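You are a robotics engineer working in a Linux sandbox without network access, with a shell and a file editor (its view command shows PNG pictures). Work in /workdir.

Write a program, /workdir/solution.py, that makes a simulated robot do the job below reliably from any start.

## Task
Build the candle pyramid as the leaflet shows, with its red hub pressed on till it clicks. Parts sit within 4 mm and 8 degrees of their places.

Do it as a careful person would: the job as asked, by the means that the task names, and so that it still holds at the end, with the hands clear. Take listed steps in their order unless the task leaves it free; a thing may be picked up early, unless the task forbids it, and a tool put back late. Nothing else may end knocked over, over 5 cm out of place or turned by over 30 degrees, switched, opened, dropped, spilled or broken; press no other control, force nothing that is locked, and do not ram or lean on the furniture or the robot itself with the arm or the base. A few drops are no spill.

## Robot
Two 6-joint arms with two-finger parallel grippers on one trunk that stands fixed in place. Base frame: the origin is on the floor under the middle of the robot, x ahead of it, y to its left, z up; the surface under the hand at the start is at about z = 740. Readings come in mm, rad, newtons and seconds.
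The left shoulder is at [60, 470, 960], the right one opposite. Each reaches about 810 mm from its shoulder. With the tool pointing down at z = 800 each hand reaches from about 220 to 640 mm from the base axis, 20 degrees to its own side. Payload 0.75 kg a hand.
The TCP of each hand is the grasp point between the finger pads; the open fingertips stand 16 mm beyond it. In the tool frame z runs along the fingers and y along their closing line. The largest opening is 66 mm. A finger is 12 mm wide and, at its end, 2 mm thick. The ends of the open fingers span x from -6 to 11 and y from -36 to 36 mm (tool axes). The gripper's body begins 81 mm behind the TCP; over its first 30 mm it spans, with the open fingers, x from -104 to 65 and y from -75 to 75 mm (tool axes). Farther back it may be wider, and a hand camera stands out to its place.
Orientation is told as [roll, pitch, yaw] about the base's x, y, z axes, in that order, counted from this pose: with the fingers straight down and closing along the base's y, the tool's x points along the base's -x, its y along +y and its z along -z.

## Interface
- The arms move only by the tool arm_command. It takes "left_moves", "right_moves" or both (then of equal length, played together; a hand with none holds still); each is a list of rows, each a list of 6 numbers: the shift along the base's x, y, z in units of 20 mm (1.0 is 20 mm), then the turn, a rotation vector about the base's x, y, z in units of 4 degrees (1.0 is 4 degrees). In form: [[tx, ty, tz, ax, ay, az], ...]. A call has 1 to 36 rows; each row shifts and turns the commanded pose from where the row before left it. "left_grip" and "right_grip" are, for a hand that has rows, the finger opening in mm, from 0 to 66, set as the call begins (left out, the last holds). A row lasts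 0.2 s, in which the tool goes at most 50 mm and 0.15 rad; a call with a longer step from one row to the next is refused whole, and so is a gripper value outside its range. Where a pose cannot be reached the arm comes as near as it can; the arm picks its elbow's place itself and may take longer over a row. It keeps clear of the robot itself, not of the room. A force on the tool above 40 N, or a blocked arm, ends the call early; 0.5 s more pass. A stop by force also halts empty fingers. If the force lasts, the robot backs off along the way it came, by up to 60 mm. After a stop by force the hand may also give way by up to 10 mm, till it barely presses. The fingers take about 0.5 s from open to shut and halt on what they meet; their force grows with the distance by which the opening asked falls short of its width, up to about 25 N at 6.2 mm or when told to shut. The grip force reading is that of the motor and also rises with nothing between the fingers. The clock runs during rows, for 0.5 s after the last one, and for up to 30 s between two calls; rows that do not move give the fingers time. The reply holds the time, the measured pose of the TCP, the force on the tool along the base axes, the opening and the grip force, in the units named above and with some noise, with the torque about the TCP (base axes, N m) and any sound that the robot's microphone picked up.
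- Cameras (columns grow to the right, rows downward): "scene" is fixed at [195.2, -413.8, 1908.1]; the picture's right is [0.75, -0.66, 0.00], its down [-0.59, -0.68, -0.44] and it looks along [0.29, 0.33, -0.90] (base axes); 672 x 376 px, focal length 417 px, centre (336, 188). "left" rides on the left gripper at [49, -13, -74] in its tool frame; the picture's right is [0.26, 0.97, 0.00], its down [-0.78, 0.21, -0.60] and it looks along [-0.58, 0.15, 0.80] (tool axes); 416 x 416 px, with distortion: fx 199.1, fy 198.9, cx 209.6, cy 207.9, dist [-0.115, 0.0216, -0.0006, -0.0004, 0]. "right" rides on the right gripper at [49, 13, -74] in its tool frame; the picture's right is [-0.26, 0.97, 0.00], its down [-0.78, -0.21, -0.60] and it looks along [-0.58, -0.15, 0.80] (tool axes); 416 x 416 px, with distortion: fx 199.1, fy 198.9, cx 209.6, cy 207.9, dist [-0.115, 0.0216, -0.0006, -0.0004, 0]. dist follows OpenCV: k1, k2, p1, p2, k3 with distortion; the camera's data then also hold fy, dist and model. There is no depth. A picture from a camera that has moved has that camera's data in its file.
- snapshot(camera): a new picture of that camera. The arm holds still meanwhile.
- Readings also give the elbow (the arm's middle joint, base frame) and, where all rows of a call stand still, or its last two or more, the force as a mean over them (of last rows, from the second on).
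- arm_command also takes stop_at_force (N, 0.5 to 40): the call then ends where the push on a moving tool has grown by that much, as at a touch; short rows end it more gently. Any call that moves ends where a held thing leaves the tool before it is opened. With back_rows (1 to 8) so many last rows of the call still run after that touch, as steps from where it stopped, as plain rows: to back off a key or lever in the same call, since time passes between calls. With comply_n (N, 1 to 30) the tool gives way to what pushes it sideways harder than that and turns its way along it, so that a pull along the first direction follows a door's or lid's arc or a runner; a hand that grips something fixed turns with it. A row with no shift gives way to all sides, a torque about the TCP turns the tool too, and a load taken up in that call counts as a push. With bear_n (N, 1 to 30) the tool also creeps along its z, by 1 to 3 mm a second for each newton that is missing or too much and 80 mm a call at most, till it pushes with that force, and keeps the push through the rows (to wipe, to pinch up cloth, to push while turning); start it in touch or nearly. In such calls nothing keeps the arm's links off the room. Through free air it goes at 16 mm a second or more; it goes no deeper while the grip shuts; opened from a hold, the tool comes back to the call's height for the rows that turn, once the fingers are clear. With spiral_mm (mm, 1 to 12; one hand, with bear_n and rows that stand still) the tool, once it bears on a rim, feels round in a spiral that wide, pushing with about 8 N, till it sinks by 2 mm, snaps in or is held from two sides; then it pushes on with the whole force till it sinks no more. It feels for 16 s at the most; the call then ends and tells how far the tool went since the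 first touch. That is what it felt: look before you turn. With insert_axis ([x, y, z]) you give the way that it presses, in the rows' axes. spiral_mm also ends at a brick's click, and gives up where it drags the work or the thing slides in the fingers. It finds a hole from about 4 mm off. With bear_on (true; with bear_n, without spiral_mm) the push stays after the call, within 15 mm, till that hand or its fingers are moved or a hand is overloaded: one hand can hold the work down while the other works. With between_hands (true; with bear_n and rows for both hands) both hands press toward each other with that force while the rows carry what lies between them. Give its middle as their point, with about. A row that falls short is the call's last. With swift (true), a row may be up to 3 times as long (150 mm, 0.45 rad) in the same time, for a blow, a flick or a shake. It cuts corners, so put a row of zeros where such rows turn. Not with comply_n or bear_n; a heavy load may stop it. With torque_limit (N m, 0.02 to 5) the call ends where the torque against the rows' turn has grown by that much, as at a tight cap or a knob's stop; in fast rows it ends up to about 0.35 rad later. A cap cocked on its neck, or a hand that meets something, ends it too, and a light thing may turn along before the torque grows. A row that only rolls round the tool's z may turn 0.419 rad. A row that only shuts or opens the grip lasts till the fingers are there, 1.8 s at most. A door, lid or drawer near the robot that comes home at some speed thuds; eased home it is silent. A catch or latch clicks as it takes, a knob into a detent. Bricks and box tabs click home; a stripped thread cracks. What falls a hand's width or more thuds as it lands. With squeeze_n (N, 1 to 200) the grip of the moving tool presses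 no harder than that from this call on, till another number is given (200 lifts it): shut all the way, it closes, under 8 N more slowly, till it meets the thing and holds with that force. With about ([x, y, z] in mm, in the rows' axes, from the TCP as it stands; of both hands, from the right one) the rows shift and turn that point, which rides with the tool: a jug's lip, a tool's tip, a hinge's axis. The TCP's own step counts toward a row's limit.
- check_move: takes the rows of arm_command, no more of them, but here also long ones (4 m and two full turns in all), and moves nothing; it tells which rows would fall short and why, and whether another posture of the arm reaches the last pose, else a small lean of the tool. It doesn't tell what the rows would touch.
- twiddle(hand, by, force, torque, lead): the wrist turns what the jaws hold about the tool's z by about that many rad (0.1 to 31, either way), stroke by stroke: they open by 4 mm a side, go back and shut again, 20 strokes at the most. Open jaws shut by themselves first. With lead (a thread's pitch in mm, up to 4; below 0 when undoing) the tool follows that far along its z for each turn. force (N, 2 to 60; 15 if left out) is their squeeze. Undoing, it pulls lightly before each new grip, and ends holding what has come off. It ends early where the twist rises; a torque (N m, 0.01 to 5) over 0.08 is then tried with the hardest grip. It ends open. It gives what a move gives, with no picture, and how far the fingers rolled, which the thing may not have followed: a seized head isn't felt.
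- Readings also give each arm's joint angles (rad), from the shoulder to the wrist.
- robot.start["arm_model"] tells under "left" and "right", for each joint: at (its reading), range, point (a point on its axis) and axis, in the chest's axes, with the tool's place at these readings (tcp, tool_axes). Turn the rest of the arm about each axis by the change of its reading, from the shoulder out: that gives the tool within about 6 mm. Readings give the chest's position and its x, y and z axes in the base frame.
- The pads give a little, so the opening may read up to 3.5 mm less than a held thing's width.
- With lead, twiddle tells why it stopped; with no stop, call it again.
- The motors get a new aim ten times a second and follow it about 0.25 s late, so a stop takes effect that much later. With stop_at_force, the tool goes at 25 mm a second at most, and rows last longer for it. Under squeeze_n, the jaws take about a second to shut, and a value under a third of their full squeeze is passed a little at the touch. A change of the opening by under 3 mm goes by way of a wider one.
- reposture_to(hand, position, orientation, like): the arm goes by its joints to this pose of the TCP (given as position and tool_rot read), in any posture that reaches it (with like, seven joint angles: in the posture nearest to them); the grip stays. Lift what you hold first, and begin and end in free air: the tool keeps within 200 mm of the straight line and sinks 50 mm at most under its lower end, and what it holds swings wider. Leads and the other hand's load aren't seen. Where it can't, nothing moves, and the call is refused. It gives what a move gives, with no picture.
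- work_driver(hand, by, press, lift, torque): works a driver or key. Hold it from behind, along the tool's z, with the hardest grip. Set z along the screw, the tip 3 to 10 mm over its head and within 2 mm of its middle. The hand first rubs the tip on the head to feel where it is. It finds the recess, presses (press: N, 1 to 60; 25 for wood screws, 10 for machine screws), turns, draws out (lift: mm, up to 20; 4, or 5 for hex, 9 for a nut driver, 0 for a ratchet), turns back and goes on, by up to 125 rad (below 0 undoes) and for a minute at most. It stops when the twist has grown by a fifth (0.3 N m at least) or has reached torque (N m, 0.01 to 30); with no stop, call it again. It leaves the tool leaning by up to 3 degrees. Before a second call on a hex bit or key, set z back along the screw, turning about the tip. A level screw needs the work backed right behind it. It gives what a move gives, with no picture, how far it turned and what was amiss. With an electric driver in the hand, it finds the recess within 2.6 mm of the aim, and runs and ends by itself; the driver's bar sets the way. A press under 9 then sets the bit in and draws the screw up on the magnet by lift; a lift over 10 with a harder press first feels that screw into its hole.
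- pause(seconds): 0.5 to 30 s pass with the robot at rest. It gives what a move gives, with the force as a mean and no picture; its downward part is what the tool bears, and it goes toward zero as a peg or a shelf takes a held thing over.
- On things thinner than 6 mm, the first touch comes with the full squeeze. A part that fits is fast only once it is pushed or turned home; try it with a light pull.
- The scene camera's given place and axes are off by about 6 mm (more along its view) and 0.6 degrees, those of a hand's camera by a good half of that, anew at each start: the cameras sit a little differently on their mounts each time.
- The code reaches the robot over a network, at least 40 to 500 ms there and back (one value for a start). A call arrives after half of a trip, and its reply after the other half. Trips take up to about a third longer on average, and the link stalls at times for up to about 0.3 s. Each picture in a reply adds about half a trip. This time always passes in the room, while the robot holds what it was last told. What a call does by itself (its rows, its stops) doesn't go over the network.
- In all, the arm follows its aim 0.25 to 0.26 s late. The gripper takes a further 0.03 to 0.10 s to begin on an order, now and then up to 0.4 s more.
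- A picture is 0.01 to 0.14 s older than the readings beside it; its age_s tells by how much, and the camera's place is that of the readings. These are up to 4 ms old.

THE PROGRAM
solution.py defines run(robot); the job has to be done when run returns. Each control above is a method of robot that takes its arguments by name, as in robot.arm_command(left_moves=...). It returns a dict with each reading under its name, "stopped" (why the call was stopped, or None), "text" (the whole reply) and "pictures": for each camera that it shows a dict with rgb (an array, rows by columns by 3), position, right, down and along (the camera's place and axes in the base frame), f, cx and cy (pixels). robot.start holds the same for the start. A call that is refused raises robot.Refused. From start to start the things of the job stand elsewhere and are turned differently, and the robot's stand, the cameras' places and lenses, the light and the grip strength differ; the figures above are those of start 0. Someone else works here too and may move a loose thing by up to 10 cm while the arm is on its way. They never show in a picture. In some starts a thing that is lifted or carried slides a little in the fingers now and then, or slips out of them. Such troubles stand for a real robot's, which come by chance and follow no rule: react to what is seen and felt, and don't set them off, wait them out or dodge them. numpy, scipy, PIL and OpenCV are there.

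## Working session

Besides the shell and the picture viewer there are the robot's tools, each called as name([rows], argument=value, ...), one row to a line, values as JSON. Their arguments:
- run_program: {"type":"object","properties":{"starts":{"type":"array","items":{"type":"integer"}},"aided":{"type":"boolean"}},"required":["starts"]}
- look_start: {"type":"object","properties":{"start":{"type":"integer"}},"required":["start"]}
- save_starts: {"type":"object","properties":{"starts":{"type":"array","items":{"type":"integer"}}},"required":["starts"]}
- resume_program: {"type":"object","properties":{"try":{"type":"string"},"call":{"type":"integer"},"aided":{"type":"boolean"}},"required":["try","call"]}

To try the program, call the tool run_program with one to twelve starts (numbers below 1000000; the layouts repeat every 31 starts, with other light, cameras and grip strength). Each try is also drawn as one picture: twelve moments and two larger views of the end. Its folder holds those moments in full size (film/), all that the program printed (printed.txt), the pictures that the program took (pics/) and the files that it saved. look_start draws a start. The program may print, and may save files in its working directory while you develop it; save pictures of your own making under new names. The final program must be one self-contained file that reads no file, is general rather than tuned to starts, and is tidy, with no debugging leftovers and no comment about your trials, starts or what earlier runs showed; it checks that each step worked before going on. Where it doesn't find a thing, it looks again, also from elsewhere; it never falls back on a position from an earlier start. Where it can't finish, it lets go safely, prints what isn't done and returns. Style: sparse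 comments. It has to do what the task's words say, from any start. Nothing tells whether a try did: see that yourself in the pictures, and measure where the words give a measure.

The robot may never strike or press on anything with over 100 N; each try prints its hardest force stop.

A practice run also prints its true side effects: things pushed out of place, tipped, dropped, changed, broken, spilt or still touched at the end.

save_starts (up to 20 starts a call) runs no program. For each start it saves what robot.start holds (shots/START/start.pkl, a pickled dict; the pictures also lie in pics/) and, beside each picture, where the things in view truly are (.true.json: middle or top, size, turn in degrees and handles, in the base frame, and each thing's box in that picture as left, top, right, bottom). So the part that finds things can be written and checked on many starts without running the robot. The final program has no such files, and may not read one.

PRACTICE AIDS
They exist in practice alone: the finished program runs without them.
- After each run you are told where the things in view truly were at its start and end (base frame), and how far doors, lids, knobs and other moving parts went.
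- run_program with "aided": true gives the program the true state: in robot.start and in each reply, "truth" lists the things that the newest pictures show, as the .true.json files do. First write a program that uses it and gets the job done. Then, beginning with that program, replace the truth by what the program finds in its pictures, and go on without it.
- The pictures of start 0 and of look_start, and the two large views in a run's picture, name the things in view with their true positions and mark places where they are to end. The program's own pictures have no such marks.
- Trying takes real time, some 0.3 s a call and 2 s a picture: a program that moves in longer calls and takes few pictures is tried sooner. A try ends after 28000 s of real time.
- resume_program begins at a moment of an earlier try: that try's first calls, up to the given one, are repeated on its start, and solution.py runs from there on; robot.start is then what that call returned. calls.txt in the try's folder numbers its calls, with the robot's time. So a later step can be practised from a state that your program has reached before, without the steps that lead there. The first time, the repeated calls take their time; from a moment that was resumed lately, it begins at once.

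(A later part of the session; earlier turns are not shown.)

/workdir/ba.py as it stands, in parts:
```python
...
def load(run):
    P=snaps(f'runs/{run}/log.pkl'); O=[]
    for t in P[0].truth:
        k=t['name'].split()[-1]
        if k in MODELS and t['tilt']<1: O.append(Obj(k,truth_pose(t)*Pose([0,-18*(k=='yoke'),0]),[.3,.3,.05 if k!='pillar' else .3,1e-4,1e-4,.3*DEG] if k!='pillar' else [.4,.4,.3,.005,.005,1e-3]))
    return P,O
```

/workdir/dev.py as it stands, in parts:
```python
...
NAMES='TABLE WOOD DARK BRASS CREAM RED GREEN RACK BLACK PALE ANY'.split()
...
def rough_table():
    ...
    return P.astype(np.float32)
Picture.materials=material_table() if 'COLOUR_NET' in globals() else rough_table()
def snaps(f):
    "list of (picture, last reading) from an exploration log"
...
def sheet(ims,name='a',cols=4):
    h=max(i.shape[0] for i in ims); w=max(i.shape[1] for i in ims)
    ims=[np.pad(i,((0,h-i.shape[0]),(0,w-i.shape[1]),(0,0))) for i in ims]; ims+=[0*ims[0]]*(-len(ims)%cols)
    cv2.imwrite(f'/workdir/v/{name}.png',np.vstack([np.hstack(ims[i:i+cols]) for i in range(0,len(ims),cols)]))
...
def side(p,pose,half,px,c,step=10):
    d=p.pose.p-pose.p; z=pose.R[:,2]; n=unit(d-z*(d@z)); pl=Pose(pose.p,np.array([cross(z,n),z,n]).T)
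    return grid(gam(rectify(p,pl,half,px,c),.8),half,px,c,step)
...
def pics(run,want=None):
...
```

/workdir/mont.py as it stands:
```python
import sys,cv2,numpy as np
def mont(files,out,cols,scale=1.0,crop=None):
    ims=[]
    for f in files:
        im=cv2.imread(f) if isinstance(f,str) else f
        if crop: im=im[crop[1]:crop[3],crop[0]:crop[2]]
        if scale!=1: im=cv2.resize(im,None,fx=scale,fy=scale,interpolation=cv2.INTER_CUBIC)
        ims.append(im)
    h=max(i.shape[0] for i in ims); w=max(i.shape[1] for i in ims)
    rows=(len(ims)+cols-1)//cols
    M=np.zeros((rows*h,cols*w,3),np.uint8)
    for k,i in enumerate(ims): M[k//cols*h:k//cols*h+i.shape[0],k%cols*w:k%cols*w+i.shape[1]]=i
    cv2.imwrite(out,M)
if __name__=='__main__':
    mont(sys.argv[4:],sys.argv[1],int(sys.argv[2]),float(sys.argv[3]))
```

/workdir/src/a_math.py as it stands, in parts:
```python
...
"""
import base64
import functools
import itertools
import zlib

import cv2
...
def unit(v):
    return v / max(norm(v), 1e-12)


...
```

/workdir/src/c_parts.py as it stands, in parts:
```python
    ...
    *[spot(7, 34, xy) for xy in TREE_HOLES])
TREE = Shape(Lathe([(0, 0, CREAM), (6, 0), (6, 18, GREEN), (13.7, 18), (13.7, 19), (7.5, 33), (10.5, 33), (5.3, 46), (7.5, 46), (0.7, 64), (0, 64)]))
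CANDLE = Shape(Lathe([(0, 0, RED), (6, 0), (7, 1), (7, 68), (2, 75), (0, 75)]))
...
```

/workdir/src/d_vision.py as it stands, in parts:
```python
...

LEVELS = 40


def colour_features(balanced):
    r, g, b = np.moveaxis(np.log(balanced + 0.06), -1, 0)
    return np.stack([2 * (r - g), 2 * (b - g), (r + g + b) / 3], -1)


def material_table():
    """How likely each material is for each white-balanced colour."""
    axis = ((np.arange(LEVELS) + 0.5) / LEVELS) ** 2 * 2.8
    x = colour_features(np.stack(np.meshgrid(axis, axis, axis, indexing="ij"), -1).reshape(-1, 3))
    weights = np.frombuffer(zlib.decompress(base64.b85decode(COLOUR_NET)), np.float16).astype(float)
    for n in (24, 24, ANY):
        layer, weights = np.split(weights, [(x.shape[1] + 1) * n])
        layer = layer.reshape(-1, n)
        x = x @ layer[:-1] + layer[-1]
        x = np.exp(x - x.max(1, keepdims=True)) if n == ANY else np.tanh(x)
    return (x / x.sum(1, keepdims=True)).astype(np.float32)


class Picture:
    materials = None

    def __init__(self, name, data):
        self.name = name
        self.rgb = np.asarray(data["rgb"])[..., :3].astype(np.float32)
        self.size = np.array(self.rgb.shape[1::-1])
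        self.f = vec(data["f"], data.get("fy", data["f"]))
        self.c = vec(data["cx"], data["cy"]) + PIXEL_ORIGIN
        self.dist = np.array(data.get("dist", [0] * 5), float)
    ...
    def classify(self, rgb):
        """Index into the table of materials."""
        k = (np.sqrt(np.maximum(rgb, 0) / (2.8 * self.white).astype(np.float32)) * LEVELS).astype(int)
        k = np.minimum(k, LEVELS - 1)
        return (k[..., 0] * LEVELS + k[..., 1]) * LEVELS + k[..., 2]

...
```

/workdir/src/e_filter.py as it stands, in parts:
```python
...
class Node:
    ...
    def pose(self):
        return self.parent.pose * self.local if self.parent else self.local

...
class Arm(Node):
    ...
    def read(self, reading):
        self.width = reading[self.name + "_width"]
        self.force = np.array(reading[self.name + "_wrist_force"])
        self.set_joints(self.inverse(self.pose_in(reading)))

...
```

```bash
cd /workdir; ls col_*; rm -f v/a.png; cat > t19.py <<'E'
from dev import *
kind=sys.argv[1]; half,px,c=float(sys.argv[2]),float(sys.argv[3]),(0,float(sys.argv[4])); C=[]
for run in sys.argv[5:]:
  for run in glob.glob('runs/'+run):
    for p in pics(run[5:],lambda i,r:r['name']!='scene' and i>12):
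        for k,(n,sup,sur,x,flat) in p.r['fits'].items():
            if isinstance(k,int) and p.bodies[k][0]==kind and n>30 and sup>.5:
                X=p.bodies[k][2]; d=p.pose.p-X(p.bodies[k][1].centre); el=abs(np.arcsin(unit(d)@X.R[:,2]))
                C.append((norm(d)*(1+el**2*2),run,p,X,sup,el,p.bodies[k][1]))
C.sort(key=lambda c:c[0]); ims=[]
for d,run,p,X,sup,el,sh in C[:6]:
    im=side(p,X,half,px,c); print(run,p.i,round(d),round(sup,2),round(el/DEG))
    for pc in sh.pieces:
        if isinstance(pc,Lathe) and not pc.origin.any():
            for r,z in zip(pc.r,pc.z):
                for s in (-1,1): cv2.circle(im,(int((s*r+half)*px),int((half-z+c[1])*px)),2,(255,0,255),-1)
    ims.append(im)
sheet(ims,cols=3)
E
python t19.py tree 40 7 32 '013*'
```

```text
col_012_start62.npz
col_013_start110.npz
col_013_start113.npz
col_013_start116.npz
col_013_start97.npz
runs/013_start96 51 312 0.76 6
runs/013_start96 49 463 0.82 27
runs/013_start96 43 467 0.78 16
runs/013_start96 45 483 0.64 14
runs/013_start96 41 531 0.65 32
runs/013_start116 15 648 0.64 32
```

View /workdir/v/a.png

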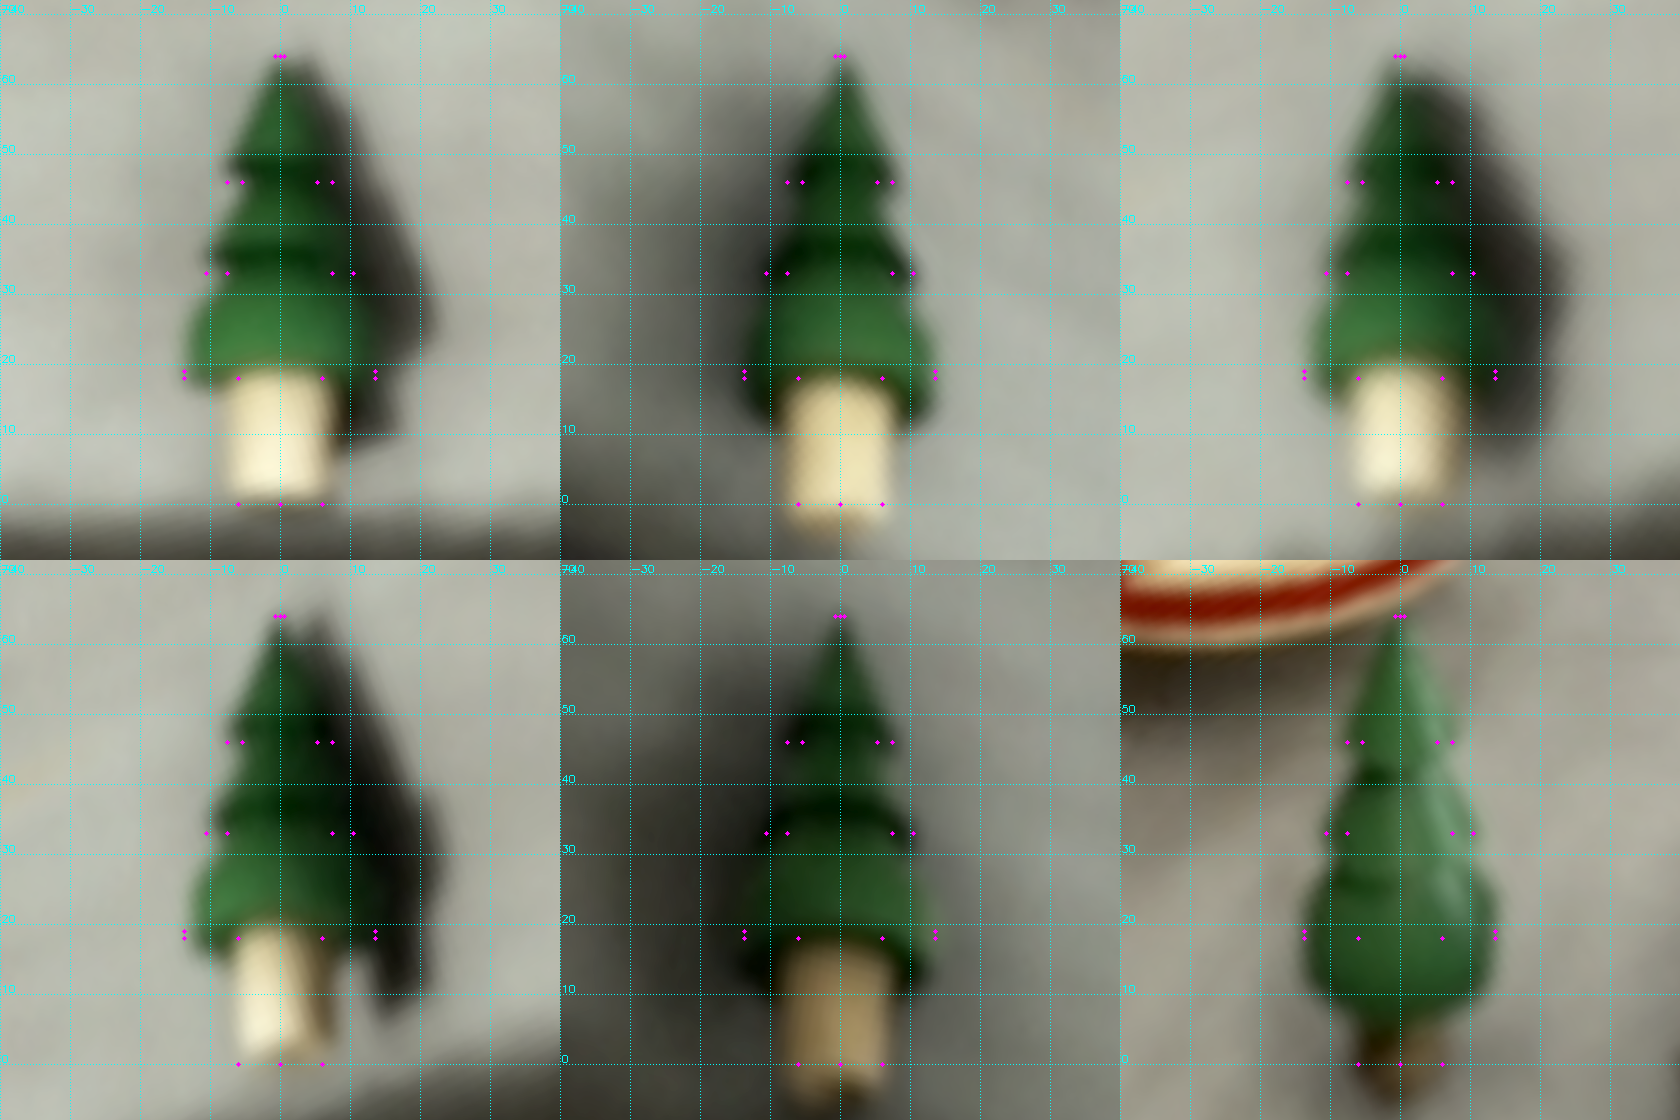

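```bash
cd /workdir; cat > train.py <<'E'
from dev import *
D=[np.load(f) for f in glob.glob('col_*.npz')]; X=np.vstack([d['X'] for d in D]); Y=np.concatenate([d['Y'] for d in D]); Y[Y==DARK]=ANY
rng=np.random.default_rng(0); rows=[]; TX=[];TY=[]
for m,K in ((TABLE,3),(WOOD,2),(BRASS,3),(CREAM,3),(RED,3),(GREEN,3),(RACK,2),(BLACK,2),(PALE,1)):
    x=X[Y==m]; n=len(x)
    if m==PALE: x=x[x.min(1)>1.0]
    x=x[rng.integers(len(x),size=20000)]; TX.append(x[:4000]); TY.append(np.full(4000,m))
    x=colour_features(x*np.exp(rng.normal(0,.08,(len(x),1))+rng.normal(0,.012,x.shape)))
    o=np.argsort(x[:,2]); mu=np.array([x[c].mean(0) for c in np.array_split(o,K)]); s=np.tile(x.std(0),(K,1)); w=np.ones(K)/K
    for it in range(60):
        d=(((x[:,None]-mu)/s)**2).sum(2); r=w*(1+d/6)**-4.5/s.prod(1); r/=r.sum(1,keepdims=True); u=r*9/(6+d)
        mu=u.T@x/u.sum(0)[:,None]; s=np.sqrt(np.einsum('nk,nkd->kd',u,(x[:,None]-mu)**2)/r.sum(0)[:,None]+.03**2); w=r.mean(0)
    print(NAMES[m],n); rows+=[(m,w[k],*mu[k],*s[k]) for k in range(K)]
txt='COLOURS = [\n'+''.join('    (%s, %.2f, (%.2f, %.2f, %.2f), (%.2f, %.2f, %.2f)),\n'%(NAMES[r[0]],*r[1:]) for r in rows)+']\n'; print(txt); open('colours.txt','w').write(txt)
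def table(x):
    P=np.zeros((len(x),10))
    for m,w,*r in rows: P[:,m]+=w*(1+(((x-r[:3])/r[3:])**2).sum(1)/6)**-4.5/np.prod(r[3:])
    return P/P.sum(1,keepdims=True)
TX=np.vstack(TX); TY=np.concatenate(TY); P=table(colour_features(TX)); p=Picture.__new__(Picture); p.white=np.ones(3); Q=Picture.materials[p.classify(TX)]
for m in sorted(set(TY)): print('%6s'%NAMES[m],P[TY==m].mean(0).round(2),'old %.2f'%Q[TY==m,m].mean())
E
python train.py
```

```text
TABLE 49200
WOOD 39733
BRASS 24141
CREAM 49602
RED 30518
GREEN 38495
RACK 51923
BLACK 49800
PALE 33184
COLOURS = [
    (TABLE, 0.05, (0.10, -0.19, -0.84), (0.08, 0.09, 0.35)),
    (TABLE, 0.25, (0.03, -0.05, -0.40), (0.05, 0.06, 0.20)),
    (TABLE, 0.71, (-0.01, 0.01, 0.02), (0.05, 0.05, 0.14)),
    (WOOD, 0.88, (1.04, -0.86, -0.49), (0.10, 0.14, 0.22)),
    (WOOD, 0.12, (0.55, -0.26, -0.00), (0.20, 0.19, 0.21)),
    (BRASS, 0.41, (1.54, -2.28, -1.71), (0.32, 0.49, 0.16)),
    (BRASS, 0.38, (0.91, -2.27, -1.17), (0.11, 0.43, 0.21)),
    (BRASS, 0.21, (0.55, -1.09, -0.43), (0.22, 0.47, 0.33)),
    (CREAM, 0.20, (0.33, -0.70, -0.04), (0.07, 0.10, 0.15)),
    (CREAM, 0.29, (0.21, -0.51, 0.20), (0.06, 0.09, 0.10)),
    (CREAM, 0.51, (0.13, -0.35, 0.37), (0.06, 0.09, 0.10)),
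    (RED, 0.51, (3.35, -0.43, -1.48), (0.34, 0.20, 0.32)),
    (RED, 0.32, (2.60, -0.20, -0.66), (0.31, 0.09, 0.18)),
    (RED, 0.17, (1.25, -0.03, -0.12), (0.60, 0.09, 0.27)),
    (GREEN, 0.37, (-1.52, -1.51, -1.50), (0.19, 0.19, 0.32)),
    (GREEN, 0.39, (-1.30, -1.10, -0.80), (0.13, 0.13, 0.18)),
    (GREEN, 0.24, (-0.74, -0.56, -0.46), (0.26, 0.23, 0.32)),
    (RACK, 0.80, (0.87, -0.76, -1.12), (0.13, 0.18, 0.35)),
    (RACK, 0.20, (0.49, -0.29, -0.50), (0.15, 0.14, 0.30)),
    (BLACK, 0.48, (0.20, -0.22, -2.01), (0.12, 0.13, 0.31)),
    (BLACK, 0.52, (0.08, -0.02, -1.68), (0.09, 0.12, 0.57)),
    (PALE, 1.00, (0.01, 0.10, 0.48), (0.06, 0.06, 0.11)),
]

 TABLE [0.93 0.   0.   0.   0.   0.   0.   0.01 0.03 0.03] old 0.86
  WOOD [0.   0.79 0.   0.05 0.01 0.01 0.   0.13 0.   0.02] old 0.68
 BRASS [0.01 0.03 0.   0.86 0.03 0.02 0.   0.04 0.   0.  ] old 0.70
 CREAM [0.01 0.   0.   0.02 0.95 0.   0.   0.01 0.   0.01] old 0.80
   RED [0.01 0.02 0.   0.01 0.01 0.93 0.   0.01 0.   0.01] old 0.86
 GREEN [0.02 0.   0.   0.   0.   0.01 0.96 0.   0.01 0.01] old 0.92
  RACK [0.01 0.08 0.   0.07 0.01 0.01 0.   0.8  0.01 0.  ] old 0.51
 BLACK [0.05 0.   0.   0.   0.   0.   0.   0.01 0.92 0.  ] old 0.90
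  PALE [0.05 0.   0.   0.   0.02 0.   0.   0.   0.   0.93] old 0.74
```

```bash
cd /workdir; sed -i 's/rng.normal(0,.08,(len(x),1))+rng.normal(0,.012,x.shape)/rng.normal(-.03,.13,(len(x),1))+rng.normal(0,.015,x.shape)/' train.py; python train.py >/dev/null; python - <<'E'
s=open('src/d_vision.py').read()
a=s.index("LEVELS = 40"); b=s.index("class Picture:")
s=s[:a]+'''LEVELS = 40
# Clusters of each material: weight, then mean and spread of colour_features, with the table taken as white.
'''+open('colours.txt').read()+'''

def colour_features(balanced):
    r, g, b = np.moveaxis(np.log(balanced + 0.06), -1, 0)
    return np.stack([2 * (r - g), 2 * (b - g), (r + g + b) / 3], -1)


def material_table():
    """How likely each material is for each white-balanced colour."""
    axis = ((np.arange(LEVELS) + 0.5) / LEVELS) ** 2 * 2.8
    x = colour_features(np.stack(np.meshgrid(axis, axis, axis, indexing="ij"), -1).reshape(-1, 3))
    table = np.zeros((len(x), ANY), np.float32)
    for material, weight, mean, spread in COLOURS:
        table[:, material] += weight * (1 + (((x - mean) / spread) ** 2).sum(1) / 6) ** -4.5 / np.prod(spread)
    table /= table.sum(1, keepdims=True)
    table[:, DARK] = table[:, BLACK]
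    return table


'''+s[b:].replace("materials = None","materials = material_table()")
open('src/d_vision.py','w').write(s)
s=open('src/a_math.py').read().replace("import base64\n","").replace("import zlib\n",""); open('src/a_math.py','w').write(s)
s=open('dev.py').read().replace("Picture.materials=material_table() if 'COLOUR_NET' in globals() else rough_table()\n",""); open('dev.py','w').write(s)
s=open('src/c_parts.py').read()
s=s.replace("(0, 0, CREAM), (6, 0), (6, 18, GREEN), (13.7, 18), (13.7, 19), (7.5, 33), (10.5, 33), (5.3, 46), (7.5, 46), (0.7, 64), (0, 64)","(0, 0, CREAM), (7, 0), (7, 18, GREEN), (13.7, 18), (13.7, 20), (8, 33), (10.7, 33), (5.5, 47), (7.7, 47), (0.7, 64), (0, 64)")
open('src/c_parts.py','w').write(s)
E
python rep.py '013*' 012_start62 012_start72 012_start74 012_start81;  rm v/a.png; python t19.py turntable 115 2.6 100 '013*'
```

```text
013_start109 47s bad[] left [19, 13, 13, 11, 10, 8, 3, 3, 3, 2, 2] tu0.3 tr0.3
013_start110 44s bad[] left [20, 19, 12, 10, 9, 8, 2, 2, 1, 1, 1] tu0.0
013_start113 38s bad[] left [19, 11, 9, 7, 7, 7, 4, 2, 1] tr0.2
013_start116 49s bad[] left [20, 12, 12, 10, 7, 4, 3, 3, 2, 2, 1] tu0.2
013_start118 32s bad[tu99 ca99 ca99 ca99] left [23, 15, 12, 11, 11, 11, 9, 9, 8, 8, 8] tu-0.0 ra-0.1 tr0.2 tr0.4 ca ca ca
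013_start120 37s bad[tu99 tr99] left [20, 13, 10, 9, 8, 8, 8, 7, 6, 6, 6] tu-0.1 tr0.3 tr ca0.4 va
013_start96 44s bad[] left [21, 19, 14, 12, 14, 13, 13, 11, 11, 6, 5] ra tr0.3 tr0.3 va-0.0
013_start97 25s bad[tu99] left [20, 13, 11, 8, 7, 5, 5, 3, 2, 2, 2] tu-0.1
012_start62 45s bad[] left [19, 16, 14, 14, 13, 10, 8] ra0.3 ra0.3 tr0.3 tr0.3 ca0.4 ca0.3 ca0.4 va0.2
012_start72 35s bad[tu99] left [19, 15, 15, 16, 7, 7, 5] tu-0.0 tr0.2 tr0.3 ca0.4 ca0.4
012_start74 34s bad[tu99 va17] left [19, 15, 14, 13, 12, 11, 7] tu-0.1 ra0.4 ca0.3 va0.2 va0.3 va0.0
012_start81 36s bad[] left [21, 19, 17, 14, 12, 10, 6] tu0.0 tr0.4 tr0.2 ca0.2 ca0.3 ca0.2
runs/013_start97 27 443 0.55 37
runs/013_start96 47 444 0.7 30
runs/013_start109 35 454 0.66 43
runs/013_start110 51 460 0.65 30
runs/013_start116 20 470 0.89 24
runs/013_start109 45 480 0.75 26
```

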